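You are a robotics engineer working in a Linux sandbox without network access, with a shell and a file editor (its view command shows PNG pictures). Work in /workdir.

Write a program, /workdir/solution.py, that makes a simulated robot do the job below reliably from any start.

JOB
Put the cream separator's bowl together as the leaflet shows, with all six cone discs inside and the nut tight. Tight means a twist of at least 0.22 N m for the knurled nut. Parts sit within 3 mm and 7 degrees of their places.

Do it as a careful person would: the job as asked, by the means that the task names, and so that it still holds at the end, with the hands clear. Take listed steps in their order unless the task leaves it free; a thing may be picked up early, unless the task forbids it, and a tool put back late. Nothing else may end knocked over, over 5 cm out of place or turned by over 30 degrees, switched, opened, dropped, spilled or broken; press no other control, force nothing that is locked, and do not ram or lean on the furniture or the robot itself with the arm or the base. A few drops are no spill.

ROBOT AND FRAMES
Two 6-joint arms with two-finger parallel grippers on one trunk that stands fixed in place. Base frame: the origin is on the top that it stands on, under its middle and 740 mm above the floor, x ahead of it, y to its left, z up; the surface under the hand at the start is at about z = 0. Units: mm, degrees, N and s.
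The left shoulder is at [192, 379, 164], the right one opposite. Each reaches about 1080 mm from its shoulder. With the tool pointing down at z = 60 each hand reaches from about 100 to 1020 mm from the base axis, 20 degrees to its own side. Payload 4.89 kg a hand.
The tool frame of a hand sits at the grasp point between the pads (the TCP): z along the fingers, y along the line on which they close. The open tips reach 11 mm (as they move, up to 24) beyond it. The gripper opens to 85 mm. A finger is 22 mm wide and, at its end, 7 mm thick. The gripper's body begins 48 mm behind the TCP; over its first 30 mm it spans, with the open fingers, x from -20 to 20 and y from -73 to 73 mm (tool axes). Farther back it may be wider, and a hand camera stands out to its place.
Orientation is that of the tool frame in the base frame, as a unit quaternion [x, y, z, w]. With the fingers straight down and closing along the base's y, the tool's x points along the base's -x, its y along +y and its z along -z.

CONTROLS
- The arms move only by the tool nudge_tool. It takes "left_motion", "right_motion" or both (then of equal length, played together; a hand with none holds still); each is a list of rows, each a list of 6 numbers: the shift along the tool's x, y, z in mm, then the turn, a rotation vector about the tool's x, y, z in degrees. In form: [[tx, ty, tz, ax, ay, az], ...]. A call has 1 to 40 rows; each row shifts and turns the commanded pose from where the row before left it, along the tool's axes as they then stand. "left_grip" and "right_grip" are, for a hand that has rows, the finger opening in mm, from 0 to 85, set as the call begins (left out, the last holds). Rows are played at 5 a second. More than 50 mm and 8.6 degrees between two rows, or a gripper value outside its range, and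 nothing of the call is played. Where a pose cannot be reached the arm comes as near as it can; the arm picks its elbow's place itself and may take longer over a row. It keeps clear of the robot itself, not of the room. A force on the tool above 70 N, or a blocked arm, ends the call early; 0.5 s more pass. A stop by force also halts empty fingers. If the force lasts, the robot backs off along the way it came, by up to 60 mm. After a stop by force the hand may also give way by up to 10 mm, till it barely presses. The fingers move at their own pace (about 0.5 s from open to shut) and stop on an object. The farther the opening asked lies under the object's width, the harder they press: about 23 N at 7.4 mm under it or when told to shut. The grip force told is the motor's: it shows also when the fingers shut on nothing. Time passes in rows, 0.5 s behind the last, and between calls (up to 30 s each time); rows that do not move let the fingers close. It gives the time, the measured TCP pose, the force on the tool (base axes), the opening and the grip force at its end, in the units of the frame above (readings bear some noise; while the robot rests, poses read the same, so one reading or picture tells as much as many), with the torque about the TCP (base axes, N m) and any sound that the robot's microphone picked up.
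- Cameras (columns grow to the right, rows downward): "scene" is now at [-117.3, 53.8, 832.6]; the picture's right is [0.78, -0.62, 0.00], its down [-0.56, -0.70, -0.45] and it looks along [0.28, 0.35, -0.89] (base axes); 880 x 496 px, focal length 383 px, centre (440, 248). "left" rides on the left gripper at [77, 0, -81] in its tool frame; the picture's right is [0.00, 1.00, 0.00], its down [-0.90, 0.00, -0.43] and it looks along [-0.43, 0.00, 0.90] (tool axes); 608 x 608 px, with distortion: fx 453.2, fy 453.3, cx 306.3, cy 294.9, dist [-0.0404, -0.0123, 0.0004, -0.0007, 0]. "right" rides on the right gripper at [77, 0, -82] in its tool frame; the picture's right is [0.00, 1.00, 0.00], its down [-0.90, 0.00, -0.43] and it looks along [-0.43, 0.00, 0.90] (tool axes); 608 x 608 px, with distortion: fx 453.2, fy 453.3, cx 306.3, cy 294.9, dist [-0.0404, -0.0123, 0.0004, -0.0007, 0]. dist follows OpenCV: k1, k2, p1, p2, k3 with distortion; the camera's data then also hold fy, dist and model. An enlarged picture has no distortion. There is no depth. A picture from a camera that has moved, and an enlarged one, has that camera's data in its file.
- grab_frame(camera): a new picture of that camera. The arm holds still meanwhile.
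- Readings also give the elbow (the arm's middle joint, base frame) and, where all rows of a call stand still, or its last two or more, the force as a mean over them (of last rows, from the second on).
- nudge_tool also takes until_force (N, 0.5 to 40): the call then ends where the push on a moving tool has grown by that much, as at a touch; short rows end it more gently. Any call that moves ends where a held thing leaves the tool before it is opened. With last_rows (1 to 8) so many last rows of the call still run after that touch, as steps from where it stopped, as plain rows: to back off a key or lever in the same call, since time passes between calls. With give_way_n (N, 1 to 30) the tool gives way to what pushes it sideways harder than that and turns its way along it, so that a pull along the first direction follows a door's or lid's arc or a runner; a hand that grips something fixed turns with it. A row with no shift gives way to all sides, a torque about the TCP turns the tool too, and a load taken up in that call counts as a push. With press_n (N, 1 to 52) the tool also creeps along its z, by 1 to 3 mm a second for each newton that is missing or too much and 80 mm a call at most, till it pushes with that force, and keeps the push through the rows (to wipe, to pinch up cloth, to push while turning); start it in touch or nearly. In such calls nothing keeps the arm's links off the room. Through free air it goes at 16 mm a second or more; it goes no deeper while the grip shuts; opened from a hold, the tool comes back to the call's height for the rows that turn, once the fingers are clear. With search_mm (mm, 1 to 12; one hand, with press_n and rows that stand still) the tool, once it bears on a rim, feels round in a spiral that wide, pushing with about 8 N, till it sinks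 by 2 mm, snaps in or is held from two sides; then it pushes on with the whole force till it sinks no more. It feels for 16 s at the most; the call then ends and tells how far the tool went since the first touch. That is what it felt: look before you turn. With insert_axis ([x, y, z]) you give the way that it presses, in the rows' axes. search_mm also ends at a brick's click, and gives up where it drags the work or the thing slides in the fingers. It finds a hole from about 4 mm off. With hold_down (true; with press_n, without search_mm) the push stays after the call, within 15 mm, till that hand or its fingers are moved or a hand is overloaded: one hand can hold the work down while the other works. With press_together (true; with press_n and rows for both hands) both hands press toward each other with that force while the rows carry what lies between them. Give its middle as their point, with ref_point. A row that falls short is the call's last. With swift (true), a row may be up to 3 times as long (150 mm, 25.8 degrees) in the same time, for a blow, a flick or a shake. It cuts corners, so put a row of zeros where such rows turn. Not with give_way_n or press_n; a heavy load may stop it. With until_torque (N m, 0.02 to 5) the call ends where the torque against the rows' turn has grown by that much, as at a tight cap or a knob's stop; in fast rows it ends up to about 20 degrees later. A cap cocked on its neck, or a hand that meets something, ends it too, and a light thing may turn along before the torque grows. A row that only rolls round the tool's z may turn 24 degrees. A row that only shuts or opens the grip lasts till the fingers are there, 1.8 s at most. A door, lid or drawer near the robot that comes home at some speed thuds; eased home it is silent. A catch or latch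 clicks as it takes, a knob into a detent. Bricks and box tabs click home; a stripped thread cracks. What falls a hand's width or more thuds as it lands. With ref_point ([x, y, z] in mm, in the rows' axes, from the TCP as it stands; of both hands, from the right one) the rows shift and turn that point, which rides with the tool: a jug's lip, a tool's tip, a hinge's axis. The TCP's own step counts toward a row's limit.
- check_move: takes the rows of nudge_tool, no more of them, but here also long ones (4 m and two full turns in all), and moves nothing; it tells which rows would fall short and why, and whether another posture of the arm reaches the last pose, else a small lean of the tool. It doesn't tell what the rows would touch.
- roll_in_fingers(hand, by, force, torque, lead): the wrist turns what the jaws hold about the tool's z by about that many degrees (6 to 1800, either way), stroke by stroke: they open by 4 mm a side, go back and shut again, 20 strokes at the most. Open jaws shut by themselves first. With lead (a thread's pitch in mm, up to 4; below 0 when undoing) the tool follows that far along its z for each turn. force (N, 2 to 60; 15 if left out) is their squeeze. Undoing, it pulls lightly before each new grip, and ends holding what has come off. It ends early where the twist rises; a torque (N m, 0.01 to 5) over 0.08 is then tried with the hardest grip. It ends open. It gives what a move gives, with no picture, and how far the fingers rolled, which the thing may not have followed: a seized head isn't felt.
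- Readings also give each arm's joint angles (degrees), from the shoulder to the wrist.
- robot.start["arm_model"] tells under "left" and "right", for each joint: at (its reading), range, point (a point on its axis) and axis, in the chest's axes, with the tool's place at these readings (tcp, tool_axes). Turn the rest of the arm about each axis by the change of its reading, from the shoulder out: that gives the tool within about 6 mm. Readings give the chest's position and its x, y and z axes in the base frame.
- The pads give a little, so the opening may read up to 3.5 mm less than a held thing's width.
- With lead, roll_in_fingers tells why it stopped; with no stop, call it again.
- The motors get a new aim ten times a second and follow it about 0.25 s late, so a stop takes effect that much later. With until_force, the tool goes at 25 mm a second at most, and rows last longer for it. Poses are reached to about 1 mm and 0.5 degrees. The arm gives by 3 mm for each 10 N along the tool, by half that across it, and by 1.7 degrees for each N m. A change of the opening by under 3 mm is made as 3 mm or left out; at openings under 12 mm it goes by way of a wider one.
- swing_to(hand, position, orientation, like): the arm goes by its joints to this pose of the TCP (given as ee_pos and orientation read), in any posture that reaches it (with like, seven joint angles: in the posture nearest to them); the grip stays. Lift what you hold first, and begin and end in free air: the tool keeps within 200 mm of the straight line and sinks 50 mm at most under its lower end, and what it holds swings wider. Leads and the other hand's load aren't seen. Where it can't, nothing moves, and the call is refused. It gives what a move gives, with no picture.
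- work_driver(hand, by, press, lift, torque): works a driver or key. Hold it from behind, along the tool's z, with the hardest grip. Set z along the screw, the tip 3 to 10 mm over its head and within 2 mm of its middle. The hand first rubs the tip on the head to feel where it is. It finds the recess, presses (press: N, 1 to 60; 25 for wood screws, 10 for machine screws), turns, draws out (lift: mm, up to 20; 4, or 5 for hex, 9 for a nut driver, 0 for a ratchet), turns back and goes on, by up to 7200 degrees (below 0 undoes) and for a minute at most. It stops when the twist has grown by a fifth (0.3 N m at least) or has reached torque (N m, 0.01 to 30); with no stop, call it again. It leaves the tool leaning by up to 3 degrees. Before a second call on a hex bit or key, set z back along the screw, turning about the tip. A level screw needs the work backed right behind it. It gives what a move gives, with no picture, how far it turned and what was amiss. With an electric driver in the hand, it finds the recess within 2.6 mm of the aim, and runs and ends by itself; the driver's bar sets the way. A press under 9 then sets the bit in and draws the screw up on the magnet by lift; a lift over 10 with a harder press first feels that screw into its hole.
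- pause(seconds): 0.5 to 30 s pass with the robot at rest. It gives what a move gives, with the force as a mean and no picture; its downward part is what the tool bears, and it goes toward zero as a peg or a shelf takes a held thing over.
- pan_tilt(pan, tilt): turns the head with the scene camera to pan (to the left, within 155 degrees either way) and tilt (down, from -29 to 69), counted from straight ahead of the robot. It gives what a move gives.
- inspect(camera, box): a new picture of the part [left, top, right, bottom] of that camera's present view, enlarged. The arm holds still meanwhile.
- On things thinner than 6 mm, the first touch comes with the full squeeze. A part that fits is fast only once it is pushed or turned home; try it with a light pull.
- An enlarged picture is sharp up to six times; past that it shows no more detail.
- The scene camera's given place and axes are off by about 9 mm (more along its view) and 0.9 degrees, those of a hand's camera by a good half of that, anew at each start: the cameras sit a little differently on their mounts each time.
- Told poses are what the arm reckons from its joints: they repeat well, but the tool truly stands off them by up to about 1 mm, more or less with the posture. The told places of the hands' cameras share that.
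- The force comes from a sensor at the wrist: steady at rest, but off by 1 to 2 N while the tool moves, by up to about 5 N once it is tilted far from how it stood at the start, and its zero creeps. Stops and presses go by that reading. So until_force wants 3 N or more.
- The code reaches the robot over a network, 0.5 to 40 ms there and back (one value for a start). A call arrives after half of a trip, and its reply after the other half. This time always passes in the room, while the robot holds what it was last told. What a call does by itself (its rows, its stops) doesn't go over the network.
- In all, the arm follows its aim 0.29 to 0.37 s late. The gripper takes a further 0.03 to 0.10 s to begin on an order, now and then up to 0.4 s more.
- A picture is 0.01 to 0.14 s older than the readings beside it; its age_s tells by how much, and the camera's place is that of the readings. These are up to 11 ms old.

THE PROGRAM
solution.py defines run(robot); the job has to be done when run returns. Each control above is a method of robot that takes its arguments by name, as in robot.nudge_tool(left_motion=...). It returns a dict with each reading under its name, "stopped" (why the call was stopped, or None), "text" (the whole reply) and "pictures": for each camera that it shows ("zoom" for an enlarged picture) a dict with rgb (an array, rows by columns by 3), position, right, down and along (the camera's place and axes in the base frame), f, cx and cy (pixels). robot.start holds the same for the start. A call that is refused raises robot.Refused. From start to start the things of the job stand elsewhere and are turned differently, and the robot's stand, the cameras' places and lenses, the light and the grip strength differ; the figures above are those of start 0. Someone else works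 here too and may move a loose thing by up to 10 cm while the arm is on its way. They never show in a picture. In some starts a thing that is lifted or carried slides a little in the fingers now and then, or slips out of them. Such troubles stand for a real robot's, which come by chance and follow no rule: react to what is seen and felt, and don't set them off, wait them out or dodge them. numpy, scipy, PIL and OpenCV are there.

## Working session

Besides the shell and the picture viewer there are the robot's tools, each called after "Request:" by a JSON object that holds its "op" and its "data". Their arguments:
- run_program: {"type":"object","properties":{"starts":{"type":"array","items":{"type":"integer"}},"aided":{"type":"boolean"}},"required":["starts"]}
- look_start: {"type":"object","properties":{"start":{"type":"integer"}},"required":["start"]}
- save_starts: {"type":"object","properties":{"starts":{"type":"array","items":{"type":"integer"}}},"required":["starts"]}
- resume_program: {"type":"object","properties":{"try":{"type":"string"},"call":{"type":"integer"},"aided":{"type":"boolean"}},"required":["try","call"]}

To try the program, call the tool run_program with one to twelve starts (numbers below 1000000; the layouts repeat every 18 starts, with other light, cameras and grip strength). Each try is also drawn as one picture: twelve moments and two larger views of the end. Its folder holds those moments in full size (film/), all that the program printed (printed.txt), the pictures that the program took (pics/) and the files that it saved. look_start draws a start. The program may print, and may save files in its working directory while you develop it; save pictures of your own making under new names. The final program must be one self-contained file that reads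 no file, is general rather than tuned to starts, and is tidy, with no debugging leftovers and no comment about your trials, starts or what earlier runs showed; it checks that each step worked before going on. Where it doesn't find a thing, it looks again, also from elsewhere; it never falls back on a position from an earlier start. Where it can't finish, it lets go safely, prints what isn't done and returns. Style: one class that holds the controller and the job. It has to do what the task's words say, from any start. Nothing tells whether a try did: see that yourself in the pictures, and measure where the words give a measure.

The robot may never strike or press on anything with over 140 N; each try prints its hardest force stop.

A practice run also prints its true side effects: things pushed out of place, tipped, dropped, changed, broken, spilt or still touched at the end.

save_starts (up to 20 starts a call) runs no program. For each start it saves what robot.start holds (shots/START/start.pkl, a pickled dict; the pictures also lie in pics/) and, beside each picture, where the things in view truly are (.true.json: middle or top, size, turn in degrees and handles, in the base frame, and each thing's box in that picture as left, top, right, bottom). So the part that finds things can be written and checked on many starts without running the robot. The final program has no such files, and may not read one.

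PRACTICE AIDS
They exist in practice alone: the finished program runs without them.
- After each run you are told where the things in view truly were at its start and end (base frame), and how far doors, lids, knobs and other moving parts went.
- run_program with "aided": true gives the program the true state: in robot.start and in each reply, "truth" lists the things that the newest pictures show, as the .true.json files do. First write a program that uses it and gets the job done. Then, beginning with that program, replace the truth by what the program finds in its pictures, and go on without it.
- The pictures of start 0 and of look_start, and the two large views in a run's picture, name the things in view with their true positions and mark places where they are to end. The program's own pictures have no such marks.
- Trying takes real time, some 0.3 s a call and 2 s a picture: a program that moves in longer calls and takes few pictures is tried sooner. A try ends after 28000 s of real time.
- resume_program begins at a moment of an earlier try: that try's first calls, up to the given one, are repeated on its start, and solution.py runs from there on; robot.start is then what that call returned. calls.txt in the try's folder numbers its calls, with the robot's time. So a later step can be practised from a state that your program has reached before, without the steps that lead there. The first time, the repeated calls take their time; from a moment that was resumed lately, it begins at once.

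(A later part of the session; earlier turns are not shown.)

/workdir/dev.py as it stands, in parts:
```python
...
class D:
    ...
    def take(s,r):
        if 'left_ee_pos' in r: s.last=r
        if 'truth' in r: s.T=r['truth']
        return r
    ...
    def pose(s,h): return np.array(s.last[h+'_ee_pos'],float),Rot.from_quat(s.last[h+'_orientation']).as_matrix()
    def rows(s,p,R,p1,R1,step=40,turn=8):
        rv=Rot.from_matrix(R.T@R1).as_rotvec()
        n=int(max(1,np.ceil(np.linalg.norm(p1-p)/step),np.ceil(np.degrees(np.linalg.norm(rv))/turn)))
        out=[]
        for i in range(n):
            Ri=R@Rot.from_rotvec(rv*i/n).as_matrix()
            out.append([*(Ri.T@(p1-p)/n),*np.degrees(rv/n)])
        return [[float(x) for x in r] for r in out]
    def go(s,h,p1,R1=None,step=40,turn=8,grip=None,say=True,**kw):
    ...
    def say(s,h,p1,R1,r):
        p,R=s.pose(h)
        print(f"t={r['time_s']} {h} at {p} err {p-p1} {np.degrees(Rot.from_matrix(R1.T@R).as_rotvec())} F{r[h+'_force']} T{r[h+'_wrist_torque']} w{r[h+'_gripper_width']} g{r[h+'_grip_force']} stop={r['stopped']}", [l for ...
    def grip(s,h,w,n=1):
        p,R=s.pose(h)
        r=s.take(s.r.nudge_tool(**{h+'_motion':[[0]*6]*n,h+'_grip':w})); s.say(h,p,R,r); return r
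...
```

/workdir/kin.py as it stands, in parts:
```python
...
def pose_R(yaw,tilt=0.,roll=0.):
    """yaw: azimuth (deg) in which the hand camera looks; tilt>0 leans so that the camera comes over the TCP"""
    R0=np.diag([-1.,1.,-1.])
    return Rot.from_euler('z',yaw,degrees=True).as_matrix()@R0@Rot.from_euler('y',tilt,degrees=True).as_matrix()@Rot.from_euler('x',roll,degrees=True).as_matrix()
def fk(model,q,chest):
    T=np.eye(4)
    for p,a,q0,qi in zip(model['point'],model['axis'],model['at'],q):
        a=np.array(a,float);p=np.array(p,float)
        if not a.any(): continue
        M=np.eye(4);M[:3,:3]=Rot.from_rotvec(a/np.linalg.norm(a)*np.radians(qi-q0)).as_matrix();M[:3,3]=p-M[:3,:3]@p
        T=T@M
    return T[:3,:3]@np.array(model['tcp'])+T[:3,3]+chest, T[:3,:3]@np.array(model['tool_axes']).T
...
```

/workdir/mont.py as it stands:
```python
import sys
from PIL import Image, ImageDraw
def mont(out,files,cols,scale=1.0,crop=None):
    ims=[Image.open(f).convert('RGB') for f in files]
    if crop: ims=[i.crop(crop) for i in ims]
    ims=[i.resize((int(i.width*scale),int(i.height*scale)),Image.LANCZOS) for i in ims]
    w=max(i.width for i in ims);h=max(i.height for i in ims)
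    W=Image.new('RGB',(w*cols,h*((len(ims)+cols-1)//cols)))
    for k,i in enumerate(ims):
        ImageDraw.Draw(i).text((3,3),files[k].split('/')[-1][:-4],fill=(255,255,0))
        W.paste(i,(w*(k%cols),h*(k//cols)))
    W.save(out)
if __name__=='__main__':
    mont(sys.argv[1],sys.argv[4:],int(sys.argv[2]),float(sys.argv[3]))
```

Request:
{"op": "run_program", "data": {"starts": [2,17], "aided": true}}

```text
start 2: the program ran to its end; ended at 27 s after 38 calls; force stops 0; side effects: none; picture: runs/005_start2/film.png
truly, at the start (base frame, mm): separator bowl base middle [108.0, 95.0, 52.0], turned 65.0 degrees; cone disc middle [224.0, 164.0, 36.0], turned -90.0 degrees; cone disc middle [224.0, 260.0, 36.0], turned -79.0 degrees; cone disc middle [320.0, 164.0, 36.0], turned -57.0 degrees; cone disc middle [320.0, 260.0, 36.0], turned -46.0 degrees; cone disc middle [320.0, 356.0, 36.0], turned -35.0 degrees; disc carrier middle [343.0, 71.0, 25.0], turned 173.0 degrees; top disc middle [169.0, -68.0, 17.0], turned 176.0 degrees; sealing ring middle [340.0, -90.0, 17.0], turned -90.0 degrees; bowl hood middle [323.0, -244.0, 36.0], turned -3.0 degrees; knurled nut middle [226.0, 63.0, 8.0], turned -47.0 degrees; leaflet middle [588.0, 76.0, 133.0], turned -77.0 degrees
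truly, at the end (base frame, mm): separator bowl base middle [108.0, 95.0, 52.0], turned 65.0 degrees; cone disc middle [224.0, 164.0, 36.0], turned -90.0 degrees; cone disc middle [224.0, 260.0, 36.0], turned -79.0 degrees; cone disc middle [320.0, 164.0, 36.0], turned -57.0 degrees; cone disc middle [320.0, 260.0, 36.0], turned -46.0 degrees; cone disc middle [320.0, 356.0, 36.0], turned -35.0 degrees; disc carrier middle [343.0, 71.0, 25.0], turned 173.0 degrees; top disc middle [169.0, -68.0, 17.0], turned 176.0 degrees; sealing ring middle [340.0, -90.0, 17.0], turned -90.0 degrees; bowl hood middle [323.0, -244.0, 36.0], turned -3.0 degrees; knurled nut middle [226.0, 63.0, 8.0], turned -47.0 degrees; leaflet middle [588.0, 76.0, 133.0], turned -77.0 degrees
reach
300 150 [ 23.47 -27.1    0.   139.65 112.55  90.     3.47] every row is in reach
280 30 [ 21.41 -13.67   0.   154.74 141.07  90.     1.41] every row is in reach
280 60 [ 21.41 -20.2    0.   151.92 131.72  90.     1.41] every row is in reach
280 150 [ 21.41 -31.57   0.   141.57 110.01  90.     1.41] every row is in reach
260 30 [ 18.98 -18.6    0.   157.37 138.77  90.    -1.02] every row is in reach
260 60 [ 18.98 -25.44   0.   154.27 128.83  90.    -1.02] every row is in reach
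260 150 [ 18.98 -36.4    0.   143.32 106.92  90.    -1.02] every row is in reach
240 30 [ 16.06 -24.58   0.   159.85 135.27  90.    -3.94] right hand would fall short: row 6 (row 6: the arm would meet the robot's body; short by 11.0 mm and 0.0 degrees; no clear posture reaches the last pose from here; it does with the tool turned by [-14.0, -5.0, 0.0] degrees about the base axes)
240 60 [ 16.06 -31.57   0.   156.44 124.87  90.    -3.94] every row is in reach
240 150 [ 16.06 -41.67   0.   144.86 103.2   90.    -3.94] every row is in reach
220 30 [ 12.48 -32.07   0.   162.1  130.03  90.    -7.52] right hand would fall short: row 6 (row 6: the arm would meet the robot's body; short by 69.0 mm and 0.0 degrees; no clear posture reaches the last pose from here; it does with the tool turned by [-14.0, -5.0, 0.0] degrees about the base axes)
220 60 [ 12.48 -38.89   0.   158.35 119.46  90.    -7.52] right hand would fall short: row 6 (row 6: the arm would meet the robot's body; short by 40.0 mm and 0.0 degrees; no clear posture reaches the last pose from here; it does with the tool turned by [-14.0, -5.0, 0.0] degrees about the base axes)
220 150 [ 12.48 -47.43   0.   146.16  98.73  90.    -7.52] every row is in reach
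200 30 [  7.93 -41.8    0.   163.99 122.19  90.   -12.07] right hand would fall short: row 5, 6 (row 5: the arm would meet the robot's body; short by 36.0 mm and 0.0 degrees; no clear posture reaches the last pose from here; it does with the tool turned by [-14.0, 6.0, 0.0] degrees about the base axes)
200 60 [  7.93 -47.76   0.   159.89 112.14  90.   -12.07] right hand would fall short: row 5, 6 (row 5: the arm would meet the robot's body; short by 6.0 mm and 0.0 degrees; no clear posture reaches the last pose from here; it does with the tool turned by [-14.0, -5.0, 0.0] degrees about the base axes)
200 150 [  7.93 -53.77   0.   147.16  93.39  90.   -12.07] every row is in reach
dict_keys(['stopped', 'text', 'every row is in reach', 'truth', 'pictures']) 4.42142391204834

start 17: the program ran to its end; ended at 21 s after 38 calls; force stops 0; side effects: none; picture: runs/005_start17/film.png
truly, at the start (base frame, mm): separator bowl base middle [157.0, 283.0, 52.0], turned -150.0 degrees; cone disc middle [310.0, 346.0, 36.0], turned -135.0 degrees; cone disc middle [378.0, 414.0, 36.0], turned -124.0 degrees; cone disc middle [445.0, 482.0, 36.0], turned -113.0 degrees; cone disc middle [378.0, 279.0, 36.0], turned -102.0 degrees; cone disc middle [445.0, 346.0, 36.0], turned -91.0 degrees; cone disc middle [513.0, 414.0, 36.0], turned -80.0 degrees; disc carrier middle [248.0, 217.0, 25.0], turned 96.0 degrees; top disc middle [101.0, 137.0, 17.0], turned 13.0 degrees; sealing ring middle [212.0, 85.0, 17.0], turned -135.0 degrees; bowl hood middle [131.0, -62.0, 36.0], turned -134.0 degrees; knurled nut middle [-26.0, 105.0, 8.0], turned -128.0 degrees; leaflet middle [442.0, -26.0, 133.0], turned -140.0 degrees
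truly, at the end (base frame, mm): separator bowl base middle [160.0, 284.0, 52.0], turned -150.0 degrees; cone disc middle [310.0, 346.0, 36.0], turned -135.0 degrees; cone disc middle [378.0, 414.0, 36.0], turned -124.0 degrees; cone disc middle [445.0, 482.0, 36.0], turned -113.0 degrees; cone disc middle [378.0, 279.0, 36.0], turned -102.0 degrees; cone disc middle [445.0, 346.0, 36.0], turned -91.0 degrees; cone disc middle [513.0, 414.0, 36.0], turned -80.0 degrees; disc carrier middle [248.0, 217.0, 25.0], turned 96.0 degrees; top disc middle [101.0, 137.0, 17.0], turned 13.0 degrees; sealing ring middle [212.0, 85.0, 17.0], turned -135.0 degrees; bowl hood middle [131.0, -62.0, 36.0], turned -134.0 degrees; leaflet middle [442.0, -26.0, 133.0], turned -140.0 degrees
each
300 150 [ 23.47 -27.1    0.   139.65 112.55  90.     3.47] every row is in reach
280 30 [ 21.41 -13.67   0.   154.74 141.07  90.     1.41] every row is in reach
280 60 [ 21.41 -20.2    0.   151.92 131.72  90.     1.41] every row is in reach
280 150 [ 21.41 -31.57   0.   141.57 110.01  90.     1.41] every row is in reach
260 30 [ 18.98 -18.6    0.   157.37 138.77  90.    -1.02] every row is in reach
260 60 [ 18.98 -25.44   0.   154.27 128.83  90.    -1.02] every row is in reach
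260 150 [ 18.98 -36.4    0.   143.32 106.92  90.    -1.02] every row is in reach
240 30 [ 16.06 -24.58   0.   159.85 135.27  90.    -3.94] right hand would fall short: row 6 (row 6: the arm would meet the robot's body; short by 8.0 mm and 0.0 degrees; no clear posture reaches the last pose from here; it does with the tool turned by [-14.0, -5.0, 0.0] degrees about the base axes)
240 60 [ 16.06 -31.57   0.   156.44 124.87  90.    -3.94] every row is in reach
240 150 [ 16.06 -41.67   0.   144.86 103.2   90.    -3.94] every row is in reach
220 30 [ 12.48 -32.07   0.   162.1  130.03  90.    -7.52] right hand would fall short: row 6 (row 6: the arm would meet the robot's body; short by 68.0 mm and 0.0 degrees; no clear posture reaches the last pose from here; it does with the tool turned by [-14.0, -5.0, 0.0] degrees about the base axes)
220 60 [ 12.48 -38.89   0.   158.35 119.46  90.    -7.52] right hand would fall short: row 6 (row 6: the arm would meet the robot's body; short by 39.0 mm and 0.0 degrees; no clear posture reaches the last pose from here; it does with the tool turned by [-14.0, -5.0, 0.0] degrees about the base axes)
220 150 [ 12.48 -47.43   0.   146.16  98.73  90.    -7.52] every row is in reach
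200 30 [  7.93 -41.8    0.   163.99 122.19  90.   -12.07] right hand would fall short: row 5, 6 (row 5: the arm would meet the robot's body; short by 35.0 mm and 0.0 degrees; no clear posture reaches the last pose from here; it does with the tool turned by [-14.0, 6.0, 0.0] degrees about the base axes)
200 60 [  7.93 -47.76   0.   159.89 112.14  90.   -12.07] right hand would fall short: row 5, 6 (row 5: the arm would meet the robot's body; short by 5.0 mm and 0.0 degrees; no clear posture reaches the last pose from here; it does with the tool turned by [-14.0, -5.0, 0.0] degrees about the base axes)
200 150 [  7.93 -53.77   0.   147.16  93.39  90.   -12.07] every row is in reach
dict_keys(['stopped', 'text', 'every row is in reach', 'truth', 'pictures']) 2.9657528400421143
```

```bash
cd /workdir; head -12 runs/005_start17/printed.txt | cut -c1-220; python3 mont.py pics/m.png 3 0.7 $(ls runs/005_start2/pics/*scene.png | tail -6) $(ls runs/005_start17/pics/*scene.png | tail -6)
```

```text
t=1.2 right at [472.9  29.9 430. ] err [-0.7  0.1  0.5] [ 0.   -0.11  0.  ] F[-0.1, -0.3, -0.3] T[0.05, -0.03, -0.03] w85.3 g0.1 stop=None ["right joints allow a turn about the tool's z of: [140.0, -210.0]"]
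t=4.8 left at [206.  301.2 710. ] err [-0.21  0.32 -0.49] [0.11 0.12 0.25] F[-0.1, 0.0, -0.1] T[0.01, -0.01, -0.02] w85.3 g0.0 stop=None ["left joints allow a turn about the tool's z of: [170.0, -170.0]"]
[-6.4, -12.2, 0.0, 30.3, 18.0, 89.9, -0.5]
t=6.0 left at [219.4 319.8 710. ] err [ 238.29 -271.49   -0.49] [ -0.19   0.65 147.14] F[0.0, -0.5, 0.3] T[0.06, -0.01, -0.01] w85.3 g0.0 stop=stopped in row 3 (left hand): the arm was blocked (upper arm on something out
[-13.9, -12.1, 0.0, 30.0, 17.7, 89.6, -1.0]
t=7.8 right at [457.5  20.5 439.9] err [ 365.07  254.71 -270.45] [-0.04  0.11 32.96] F[-0.5, -0.2, 0.8] T[0.02, -0.06, 0.02] w85.3 g0.0 stop=stopped in row 3 (right hand): the arm was blocked (forearm on something outsid
[34.9, 13.7, 0.0, 60.8, 74.4, 90.0, 33.0]
8.9 dict_keys([])
10.6 dict_keys([])
13.1 dict_keys([])
14.8 dict_keys([])
16.6 dict_keys([])
```

View /workdir/pics/m.png

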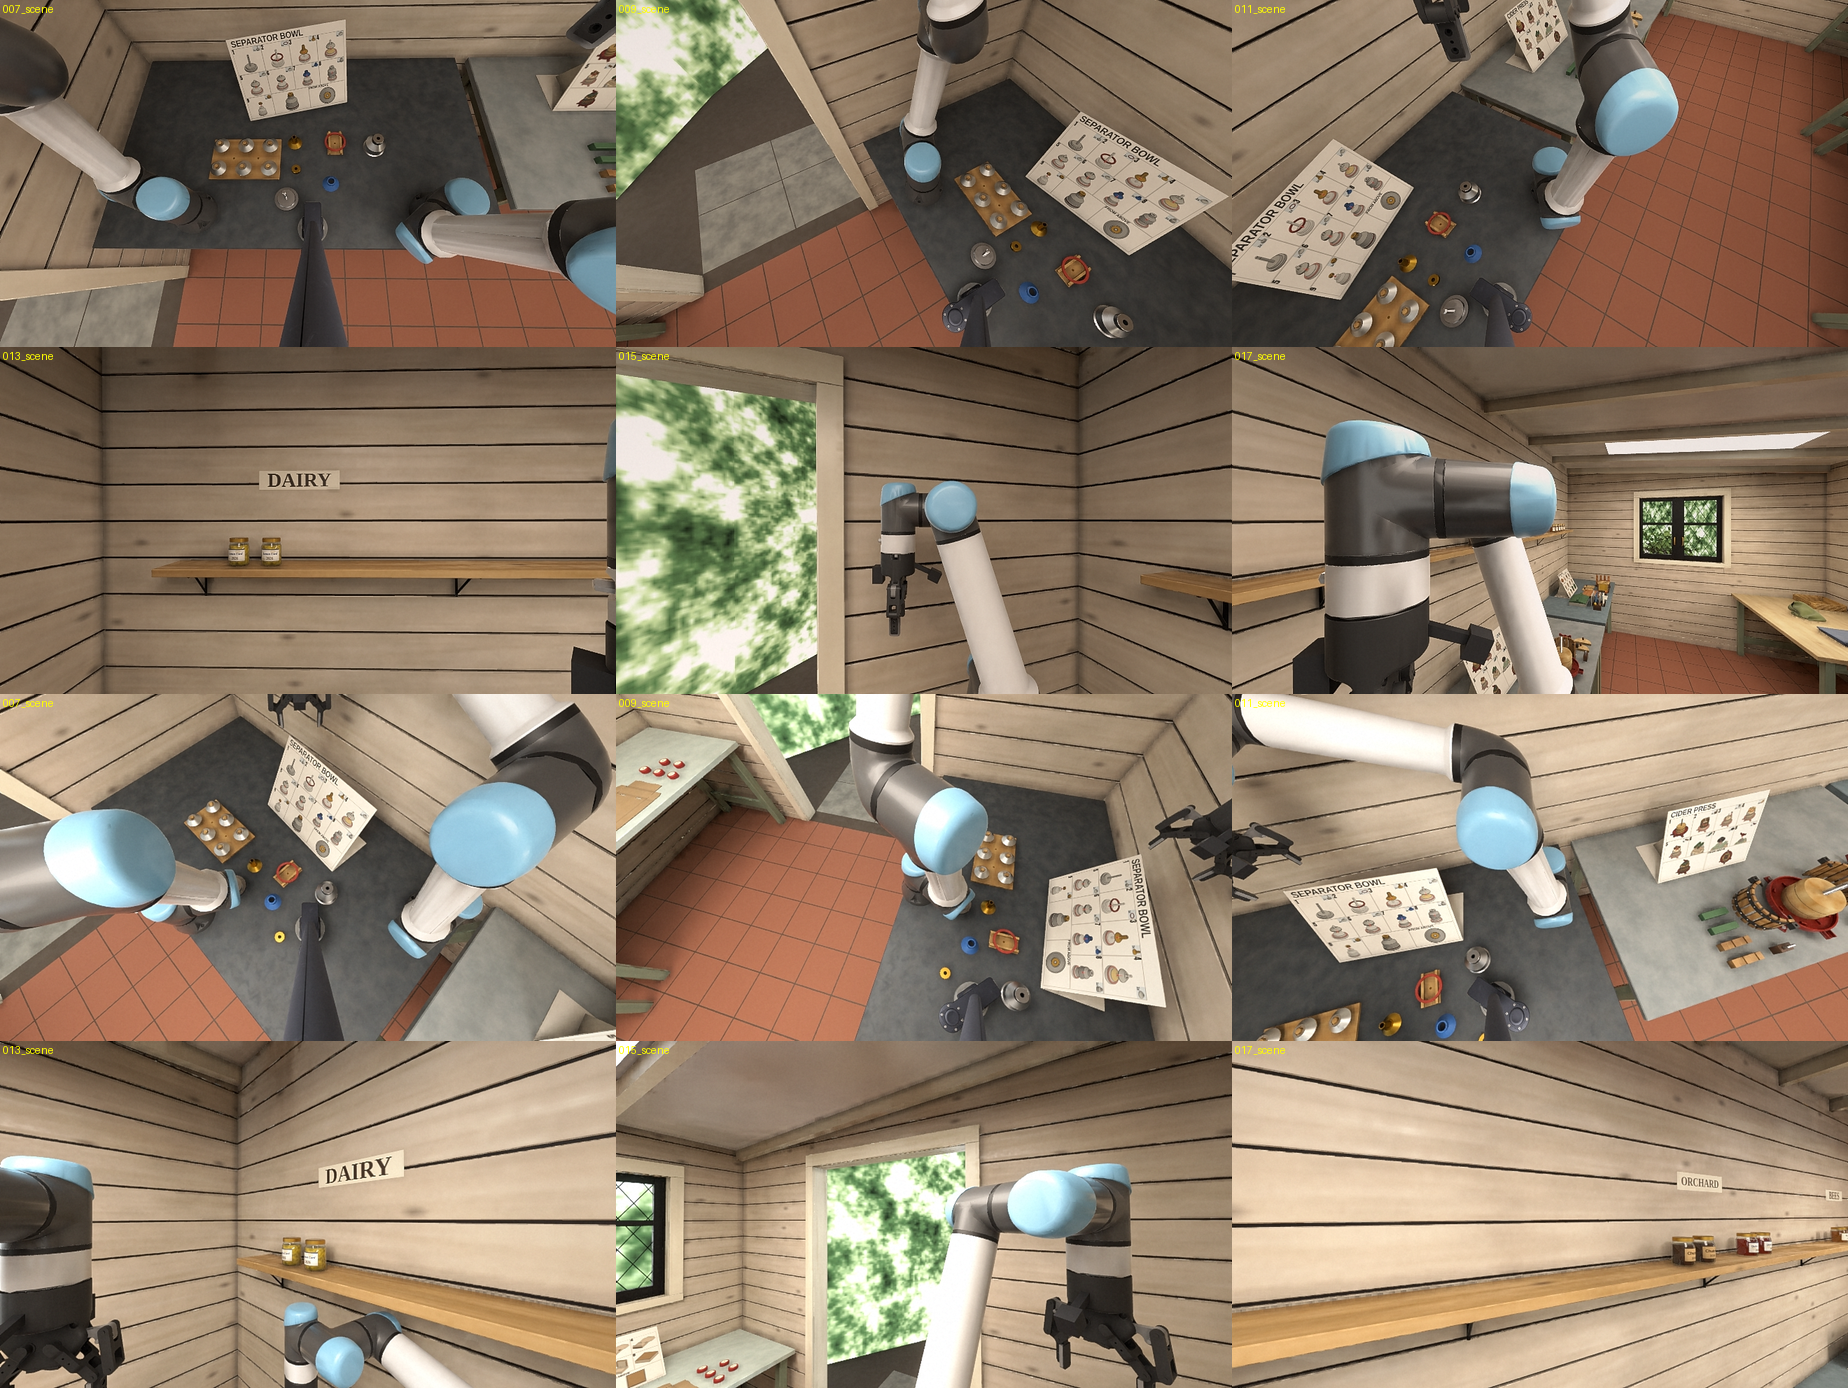

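```bash
cd /workdir; cat runs/005_start2/pics/013_scene.json
cat >> dev.py <<'E'
    def jgo(s,h,q1,n=15):
        M=s.r.start['arm_model'];ch=np.array(s.r.start['chest position'])
        q0=np.array(s.last[h+'_joint angles']);p,R=s.pose(h);rows=[]
        for t in np.linspace(0,1,n+1)[1:]:
            p1,R1=fk(M[h],q0+(np.array(q1)-q0)*t,ch);rows+=s.rows(p,R,p1,R1,49,8.5);p,R=p1,R1
        while rows:
            r=s.take(s.r.nudge_tool(**{h+'_motion':rows[:40]}));rows=rows[40:]
        s.say(h,p,R,r)
    def fine(s,h,p,R=None,**kw):
        s.go(h,p,R,say=False,**kw); return s.go(h,p,R)
    def pic(s,c): return s.take(s.r.grab_frame(camera=c))
    def tell(s,*names):
        for t in s.T:
            if any(n in t['name'] for n in names): print('   T',t['name'],t['centre'],t['yaw'],t['tilt'],t['foot_top_z'])
def ext(w): return 11+np.sqrt(57**2-(37.5-(85-w)/2)**2)-43
E
cat > solution.py <<'E'
import sys
sys.path.insert(0,'/workdir')
from dev import *
def run(robot):
    d=D(robot);h='right'
    q=robot.start['left_joint angles']
    d.jgo('left',[q[0],-12,0,30,18,90,0]); d.jgo('left',[-160,-12,0,30,18,90,0])
    B=np.array([273,19,0.])
    # gripper side views
    d.go(h,[400,0,330],pose_R(0))
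    d.go(h,[350,-50,250],pose_R(90))
    # ring: closing axis along base x? stand rails run along x, so overhang at +-y
    yaw=0;R=pose_R(yaw,30)
    C=np.array([340,-90,0.]); Y=R[:,1]
    def tcp(tipcentre,w): return tipcentre-R[:,2]*ext(w)
    # lower corner of the pad is at tool x=-11 (camera side is up)
    corner=lambda: R[:,0]*(-11)
    g=C+38*Y*(-1)+[0,0,12.5]
    P=tcp(g-corner(),8)+np.array([0,0,0])
    print('corner dir',corner())
    d.fine(h,P+[0,0,80],R,grip=24); d.pic(h)
    d.fine(h,P,R,step=15); d.pic(h)
    d.grip(h,0,3); d.pic(h); d.tell('ring')
    d.go(h,P+[0,0,120],R,step=20); d.pic(h); d.tell('ring')
    P2=P-C+B
    d.fine(h,P2+[0,0,120],R); d.pic(h); d.tell('ring','base')
    d.fine(h,P2+[0,0,25],R,step=15); d.pic(h); d.tell('ring','base')
    robot.inspect(camera='scene',box=[420,220,520,290])
    d.go(h,P2+[0,0,5],R,step=2,until_force=4); d.pic(h); d.tell('ring','base')
    p,_=d.pose(h); d.go(h,p+[0,0,1.5],R)
    d.grip(h,16,3); d.pic(h); d.tell('ring','base')
    d.go(h,P2+[0,0,130],R); d.pic(h); d.tell('ring','base')
E
```

```text
{"position": [-57.2, 0.2, 937.9], "right": [0.0012, -1.0, 0.0], "down": [-0.0015, 0.0, -1.0], "along": [1.0, 0.0012, -0.0015], "f": 329.6, "cx": 440.0, "cy": 248.0, "age_s": 0.105}
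```

Request:
{"op": "run_program", "data": {"starts": [10], "aided": true}}

```text
start 10: the program ran to its end; ended at 33 s after 28 calls; force stops 0; side effects: none; picture: runs/006_start10/film.png
truly, at the start (base frame, mm): separator bowl base middle [273.0, 19.0, 52.0], turned 5.0 degrees; cone disc middle [224.0, 164.0, 36.0], turned -90.0 degrees; cone disc middle [224.0, 260.0, 36.0], turned -79.0 degrees; cone disc middle [320.0, 164.0, 36.0], turned -57.0 degrees; cone disc middle [320.0, 260.0, 36.0], turned -46.0 degrees; cone disc middle [320.0, 356.0, 36.0], turned -35.0 degrees; disc carrier middle [184.0, -111.0, 25.0], turned 48.0 degrees; top disc middle [139.0, 37.0, 17.0], turned -113.0 degrees; sealing ring middle [340.0, -90.0, 17.0], turned -90.0 degrees; bowl hood middle [372.0, -333.0, 36.0], turned 42.0 degrees; knurled nut middle [282.0, -205.0, 8.0], turned 55.0 degrees; leaflet middle [575.0, 122.0, 133.0], turned -76.0 degrees
truly, at the end (base frame, mm): separator bowl base middle [271.0, 21.0, 52.0], turned 6.0 degrees; cone disc middle [224.0, 164.0, 36.0], turned -90.0 degrees; cone disc middle [224.0, 260.0, 36.0], turned -79.0 degrees; cone disc middle [224.0, 356.0, 36.0], turned -68.0 degrees; cone disc middle [320.0, 164.0, 36.0], turned -57.0 degrees; cone disc middle [320.0, 260.0, 36.0], turned -46.0 degrees; cone disc middle [320.0, 356.0, 36.0], turned -35.0 degrees; disc carrier middle [184.0, -111.0, 25.0], turned 48.0 degrees; top disc middle [139.0, 37.0, 17.0], turned -113.0 degrees; sealing ring middle [272.0, 21.0, 17.0], turned -89.0 degrees; bowl hood middle [372.0, -333.0, 36.0], turned 42.0 degrees; knurled nut middle [282.0, -205.0, 8.0], turned 55.0 degrees; leaflet middle [575.0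, 122.0, 133.0], turned -76.0 degrees
-89.0, 17.0] -90.0 1 [14.0, 20.0]
t=21.2 right at [ 342.6 -128.   159.3] err [-0.37  0.   -0.34] [-0.03 -0.09  0.11] F[0.6, -1.1, -1.0] T[0.13, 0.17, -0.05] w7.6 g33.8 stop=None ["right joints allow a turn about the tool's z of: [150.0, -190.0]"]
   T sealing ring [339.0, -90.0, 136.0] -90.0 1 [133.0, 139.0]
t=23.5 right at [276.4 -19.8 159.7] err [ 0.43 -0.8   0.06] [ 0.03  0.02 -0.11] F[0.4, -1.4, -0.4] T[0.17, 0.08, -0.06] w7.6 g34.4 stop=None ["right joints allow a turn about the tool's z of: [140.0, -200.0]"]
   T separator bowl base [273.0, 19.0, 52.0] 5.0 0 [0.0, 103.0]
   T sealing ring [273.0, 19.0, 136.0] -90.0 1 [133.0, 140.0]
t=26.4 right at [276.5 -18.8  65.5] err [0.53 0.2  0.86] [ 0.03  0.02 -0.11] F[0.3, -1.2, 0.0] T[0.14, 0.04, -0.06] w7.6 g33.6 stop=None ["right joints allow a turn about the tool's z of: [140.0, -200.0]"]
   T separator bowl base [273.0, 19.0, 52.0] 5.0 0 [0.0, 103.0]
   T sealing ring [273.0, 19.0, 42.0] -90.0 1 [39.0, 45.0]
t=29.0 right at [275.9 -18.8  50.5] err [-0.07  0.2   5.86] [-0.09  0.02  0.33] F[0.6, -0.9, 0.9] T[0.1, 0.08, -0.03] w7.6 g33.5 stop=stopped in row 10 (right hand): the force on the tool changed by as much as was asked; the commanded pose now lies on the row's line, as far along as the tool got ["right joints allow a turn about the tool's z of: [140.0, -200.0]", "stopped in row 10 (right hand): the force on the tool changed by as much as was asked; the commanded pose now lies on the row's line, as far along as the tool got"]
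   T separator bowl base [273.0, 19.0, 51.0] 5.0 0 [0.0, 103.0]
   T sealing ring [272.0, 20.0, 27.0] -90.0 1 [24.0, 30.0]
t=29.9 right at [275.7 -18.7  52. ] err [-0.2  0.1  0. ] [ 0.14  0.02 -0.08] F[0.4, -1.0, -0.3] T[0.11, 0.09, -0.03] w7.6 g33.7 stop=None ["right joints allow a turn about the tool's z of: [140.0, -200.0]"]
t=31.4 right at [276.  -18.8  52.2] err [ 0.3 -0.1  0.2] [-0.14  0.    0.08] F[1.4, -1.4, -0.2] T[0.11, 0.11, -0.06] w16.4 g0.0 stop=None ["right joints allow a turn about the tool's z of: [140.0, -200.0]"]
   T separator bowl base [271.0, 21.0, 52.0] 6.0 0 [0.0, 103.0]
   T sealing ring [272.0, 21.0, 17.0] -89.0 0 [14.0, 19.0]
t=32.6 right at [275.5 -18.9 170. ] err [-0.47  0.1   0.36] [ 0.03 -0.2  -0.11] F[0.3, -1.3, -0.3] T[0.15, 0.09, -0.06] w16.4 g0.0 stop=None ["right joints allow a turn about the tool's z of: [140.0, -200.0]"]
   T separator bowl base [271.0, 21.0, 52.0] 6.0 0 [0.0, 103.0]
   T sealing ring [272.0, 21.0, 17.0] -89.0 0 [14.0, 19.0]
```

```bash
cd /workdir; sed -i 's/"left_/"left_/; s/, \[l for l in r\[.text.\].split(.\\n.) if not l.startswith((.left_.,.right_.,.chest.,.head.,.time_s.))\])/, [l for l in r["text"].split("\\n") if not l.startswith(("left","right","chest","head","time_s","stopped"))] or "")/' dev.py; grep -n "say(s" -A3 dev.py | cut -c250-; cut -c1-150 runs/006_start10/printed.txt | head -16; python3 mont.py pics/m.png 5 0.6 $(ls runs/006_start10/pics/*.png | tail -10)
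```

```text
) if not l.startswith(("left","right","chest","head","time_s","stopped"))] or "")

t=3.7 left at [248.1 415.2 710.3] err [-0.35 -0.11 -0.23] [ 0.34 -0.23 -0.15] F[0.0, 0.0, 0.2] T[0.01, 0.01, -0.01] w85.1 g0.1 stop=None ["left joints
t=7.3 left at [-18.8 591.3 711.7] err [0.13 0.05 1.17] [ 0.2  -0.15  0.15] F[0.4, 0.5, 0.0] T[-0.06, 0.1, -0.03] w85.1 g0.1 stop=None ["left joints al
t=8.2 right at [399.9  -0.5 330.3] err [-0.1 -0.5  0.3] [-0.11  0.    0.  ] F[-0.2, 0.1, -0.3] T[-0.03, -0.03, -0.01] w85.1 g0.1 stop=None ["right joi
t=11.2 right at [350.  -50.  249.8] err [ 0.   0.  -0.2] [ 0.16  0.16 -0.08] F[0.1, 0.8, 0.3] T[-0.1, 0.03, 0.03] w85.1 g0.0 stop=None ["right joints 
corner dir [ 9.53 -0.   -5.5 ]
t=15.1 right at [ 342.8 -128.8  119.9] err [-0.17 -0.8   0.26] [ 0.06  0.02 -0.22] F[0.8, -1.1, 0.0] T[0.13, 0.13, -0.06] w23.9 g0.0 stop=None ["right
t=17.8 right at [ 342.8 -127.7   40.1] err [-0.17  0.3   0.46] [-0.25  0.13  0.05] F[-0.5, -1.5, 3.8] T[0.21, 0.14, -0.03] w23.9 g0.0 stop=None ["righ
t=19.3 right at [ 343.1 -127.8   40.3] err [ 0.3 -0.1  0.2] [ 0.08 -0.11  0.14] F[-0.4, -1.2, 3.8] T[0.18, 0.11, -0.07] w7.6 g33.8 stop=None ["right j
   T sealing ring [340.0, -89.0, 17.0] -90.0 1 [14.0, 20.0]
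t=21.2 right at [ 342.6 -128.   159.3] err [-0.37  0.   -0.34] [-0.03 -0.09  0.11] F[0.6, -1.1, -1.0] T[0.13, 0.17, -0.05] w7.6 g33.8 stop=None ["righ
   T sealing ring [339.0, -90.0, 136.0] -90.0 1 [133.0, 139.0]
t=23.5 right at [276.4 -19.8 159.7] err [ 0.43 -0.8   0.06] [ 0.03  0.02 -0.11] F[0.4, -1.4, -0.4] T[0.17, 0.08, -0.06] w7.6 g34.4 stop=None ["right j
   T separator bowl base [273.0, 19.0, 52.0] 5.0 0 [0.0, 103.0]
   T sealing ring [273.0, 19.0, 136.0] -90.0 1 [133.0, 140.0]
t=26.4 right at [276.5 -18.8  65.5] err [0.53 0.2  0.86] [ 0.03  0.02 -0.11] F[0.3, -1.2, 0.0] T[0.14, 0.04, -0.06] w7.6 g33.6 stop=None ["right joint
   T separator bowl base [273.0, 19.0, 52.0] 5.0 0 [0.0, 103.0]
```

View /workdir/pics/m.png

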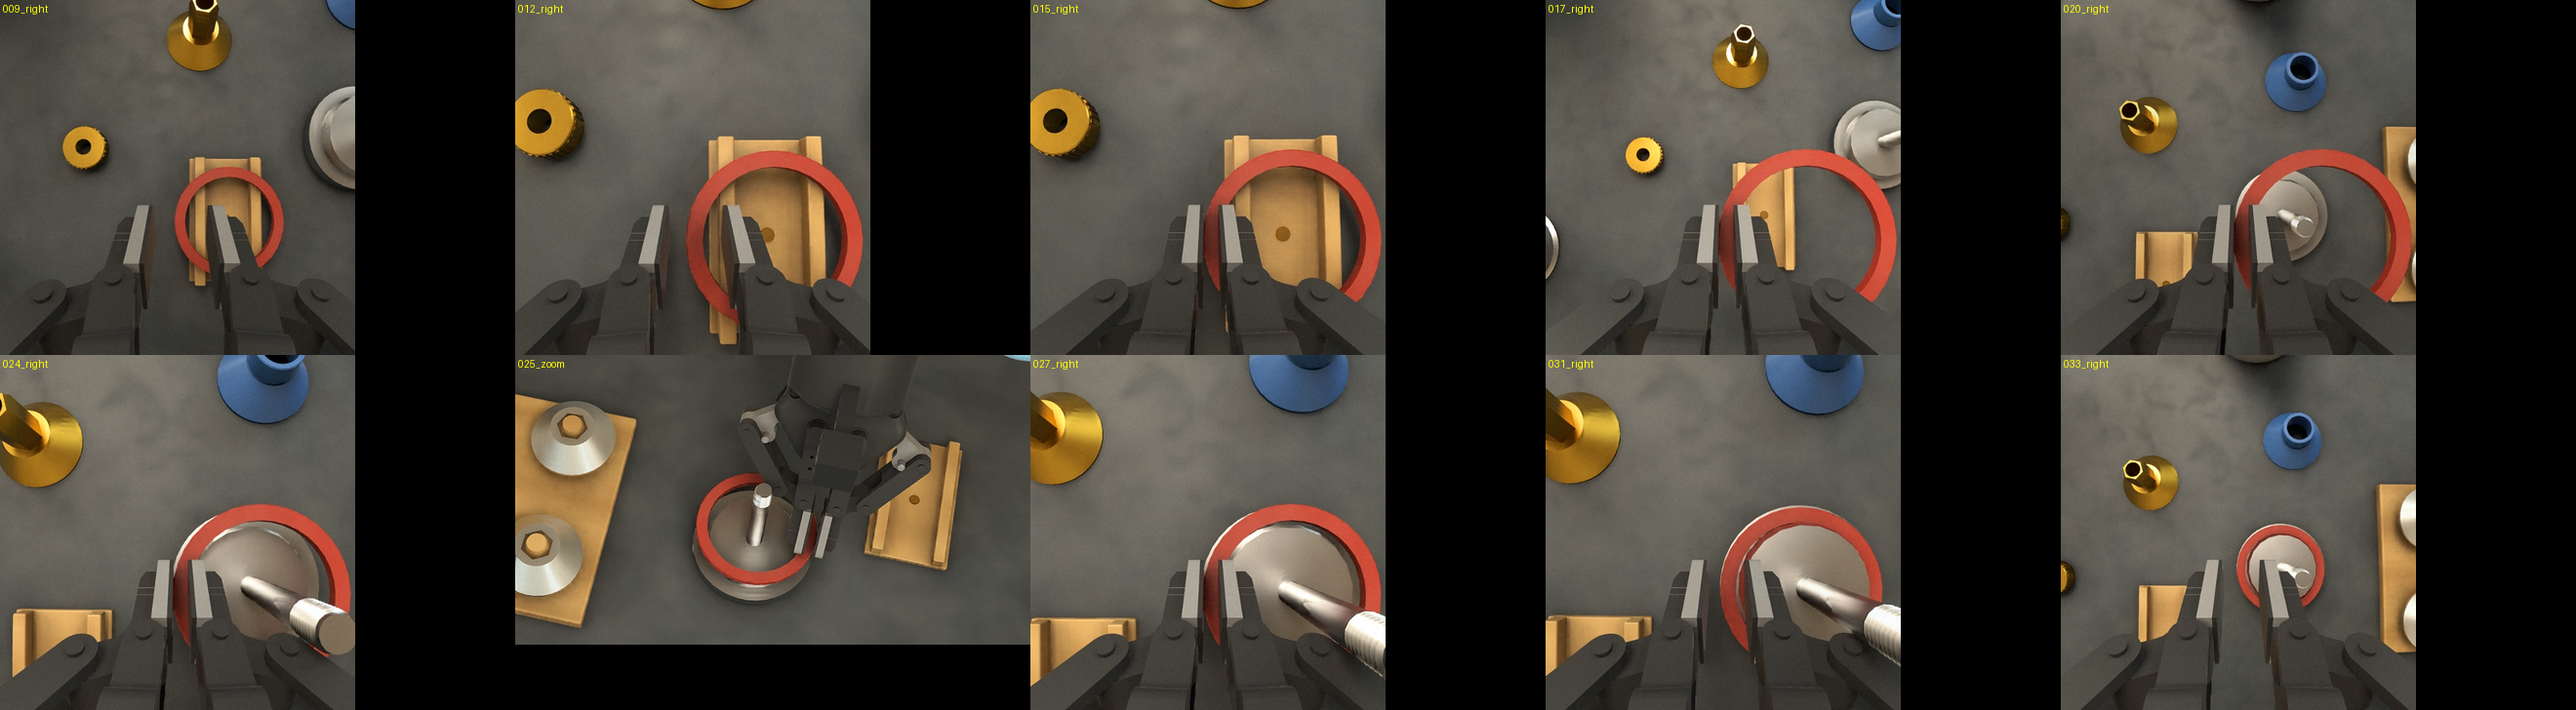

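```bash
cd /workdir; cat > solution.py <<'E'
import sys
sys.path.insert(0,'/workdir')
from dev import *
def run(robot):
    d=D(robot);h='right'
    print([k for k in robot.start])
    d.go(h,[275,-19,200],pose_R(30))
    B=np.array([271.4,21,0.])
    def put(name,C,w,open_,tipz,yaw,yaw2,foot,release,wide=None):
        R=pose_R(yaw);C=np.array([*C,0.]);z=tipz+ext(w)
        d.go(h,C+[0,0,170],R,grip=open_,say=False)
        d.fine(h,C+[0,0,z+30],R)
        d.go(h,C+[0,0,z],R,step=10,until_force=6)
        d.grip(h,0,3)
        up=108-foot+z
        d.go(h,C+[0,0,up],R,step=25)
        R=pose_R(yaw2)
        d.fine(h,B+[0,0,up],R); d.pic(h); d.tell(name)
        r=d.go(h,B+[0,0,release-foot+z],R,step=5,until_force=5)
        d.pic(h); d.tell(name)
        d.grip(h,wide or w+10,3); d.pic(h); d.tell(name,'base')
        d.go(h,B+[0,0,170],R,say=False)
    put('carrier',(184,-111),18,40,22,48-30,18,0,23)
    for C,y in (((224,164),-90),((320,164),-57),((224,260),-79),((320,260),-46),((224,356),-68),((320,356),-35)):
        put('cone disc',C,60,80,24,60,60+(18-y+30)%60-30,27,36)
    put('top disc',(139,37),29,50,21,60,40,0,42)
    put('hood',(372,-333),40,60,57,0,30,0,17)
    d.pic(h);d.tell('')
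E
```

```text
(no output)
```

Request:
{"op": "resume_program", "data": {"try": "006_start10", "call": 28, "aided": true}}

```text
start 10: the program ran to its end; ended at 190 s after 128 calls; force stops 0; side effects: sb hood is still touched; picture: runs/007_start10/film.png
truly, at the start (base frame, mm): separator bowl base middle [273.0, 19.0, 52.0], turned 5.0 degrees; cone disc middle [224.0, 164.0, 36.0], turned -90.0 degrees; cone disc middle [224.0, 260.0, 36.0], turned -79.0 degrees; cone disc middle [320.0, 164.0, 36.0], turned -57.0 degrees; cone disc middle [320.0, 260.0, 36.0], turned -46.0 degrees; cone disc middle [320.0, 356.0, 36.0], turned -35.0 degrees; disc carrier middle [184.0, -111.0, 25.0], turned 48.0 degrees; top disc middle [139.0, 37.0, 17.0], turned -113.0 degrees; sealing ring middle [340.0, -90.0, 17.0], turned -90.0 degrees; bowl hood middle [372.0, -333.0, 36.0], turned 42.0 degrees; knurled nut middle [282.0, -205.0, 8.0], turned 55.0 degrees; leaflet middle [575.0, 122.0, 133.0], turned -76.0 degrees
truly, at the end (base frame, mm): separator bowl base middle [253.0, 67.0, 52.0], turned 3.0 degrees; cone disc middle [253.0, 68.0, 64.0], turned -103.0 degrees; cone disc middle [252.0, 68.0, 72.0], turned -104.0 degrees; cone disc middle [252.0, 70.0, 80.0], turned -43.0 degrees; cone disc middle [252.0, 68.0, 68.0], turned -43.0 degrees; cone disc middle [253.0, 69.0, 76.0], turned -43.0 degrees; cone disc middle [251.0, 70.0, 83.0], turned -43.0 degrees; disc carrier middle [252.0, 68.0, 49.0], turned 46.0 degrees; top disc middle [251.0, 72.0, 94.0], turned -138.0 degrees; sealing ring middle [253.0, 66.0, 17.0], turned -92.0 degrees; bowl hood middle [271.0, 19.0, 130.0], turned 72.0 degrees; knurled nut middle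 [282.0, -205.0, 8.0], turned 55.0 degrees; leaflet middle [575.0, 122.0, 133.0], turned -76.0 degrees
ow lies on the row's line, as far along as the tool got 
   T top disc [272.0, 22.0, 95.0] -132.0 2 [77.0, 113.0]
t=171.7 right at [271.3  21.8 124.5] err [ 0.  -0.1  0. ] [-0.39 -0.26 -0.  ] F[-0.1, -0.2, 0.1] T[0.03, -0.01, 0.0] w39.6 g0.0 stop=None 
   T separator bowl base [271.0, 21.0, 52.0] 6.0 0 [0.0, 103.0]
   T top disc [272.0, 22.0, 95.0] -132.0 2 [77.0, 113.0]
t=177.3 right at [ 373.2 -333.4  110.2] err [ 1.2  -0.4   0.21] [ 0.   -0.23  0.11] F[-0.4, 0.2, 0.1] T[-0.04, -0.06, 0.0] w60.5 g0.1 stop=None 
t=179.2 right at [ 371.8 -332.9   80.2] err [-0.2   0.1   0.21] [0.11 0.34 0.11] F[-0.3, 0.1, 0.0] T[-0.01, -0.06, 0.03] w60.5 g0.0 stop=None 
t=180.6 right at [ 371.7 -332.9   79.8] err [-0.1  0.  -0.4] [0. 0. 0.] F[0.4, -0.1, 0.3] T[-0.07, -0.02, 0.04] w41.9 g34.4 stop=None 
t=182.5 right at [ 371.4 -332.6  188.3] err [-0.6   0.4   0.31] [ 0.   -0.11 -0.46] F[-0.4, -0.2, -3.4] T[0.02, -0.05, 0.02] w41.9 g34.1 stop=None 
t=186.2 right at [271.3  20.8 187.6] err [-0.1  -0.2  -0.39] [ 0.22  0.06 -0.13] F[0.3, 0.2, -2.8] T[-0.02, 0.05, 0.01] w41.9 g33.8 stop=None 
   T bowl hood [272.0, 21.0, 144.0] 72.0 0 [108.0, 180.0]
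t=187.6 right at [271.6  20.4 177.8] err [ 0.2  -0.6  80.81] [ 0.22  0.06 -0.13] F[-0.1, 0.0, -3.0] T[0.0, -0.03, 0.01] w41.9 g33.8 stop=stopped in row 4 (right hand): the force on the tool changed by as much as was asked; the commanded pose now lies on the row's line, as far along as the tool got 
   T bowl hood [272.0, 20.0, 134.0] 72.0 1 [98.0, 171.0]
t=189.1 right at [271.6  20.2 177.7] err [ 0.  -0.2 -0.1] [0. 0. 0.] F[0.6, -1.3, -0.3] T[-0.05, 0.0, 0.01] w50.8 g0.8 stop=None 
   T separator bowl base [253.0, 67.0, 52.0] 3.0 0 [0.0, 103.0]
   T bowl hood [272.0, 18.0, 131.0] 72.0 5 [90.0, 171.0]
   T separator bowl base [253.0, 67.0, 52.0] 3.0 0 [0.0, 103.0]
   T cone disc [253.0, 68.0, 64.0] -103.0 5 [51.0, 78.0]
   T cone disc [252.0, 68.0, 72.0] -104.0 5 [58.0, 85.0]
   T cone disc [252.0, 70.0, 80.0] -43.0 5 [66.0, 93.0]
   T cone disc [252.0, 68.0, 68.0] -43.0 5 [55.0, 81.0]
   T cone disc [253.0, 69.0, 76.0] -43.0 5 [62.0, 89.0]
   T cone disc [251.0, 70.0, 83.0] -43.0 5 [70.0, 97.0]
   T disc carrier [252.0, 68.0, 49.0] 46.0 0 [24.0, 73.0]
   T top disc [251.0, 72.0, 94.0] -138.0 5 [74.0, 114.0]
   T sealing ring [253.0, 66.0, 17.0] -92.0 0 [14.0, 19.0]
   T bowl hood [271.0, 19.0, 130.0] 72.0 6 [89.0, 172.0]
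   T knurled nut [282.0, -205.0, 8.0] 55.0 0 [0.0, 15.0]
   T leaflet [575.0, 122.0, 133.0] -76.0 0 [0.0, 265.0]
```

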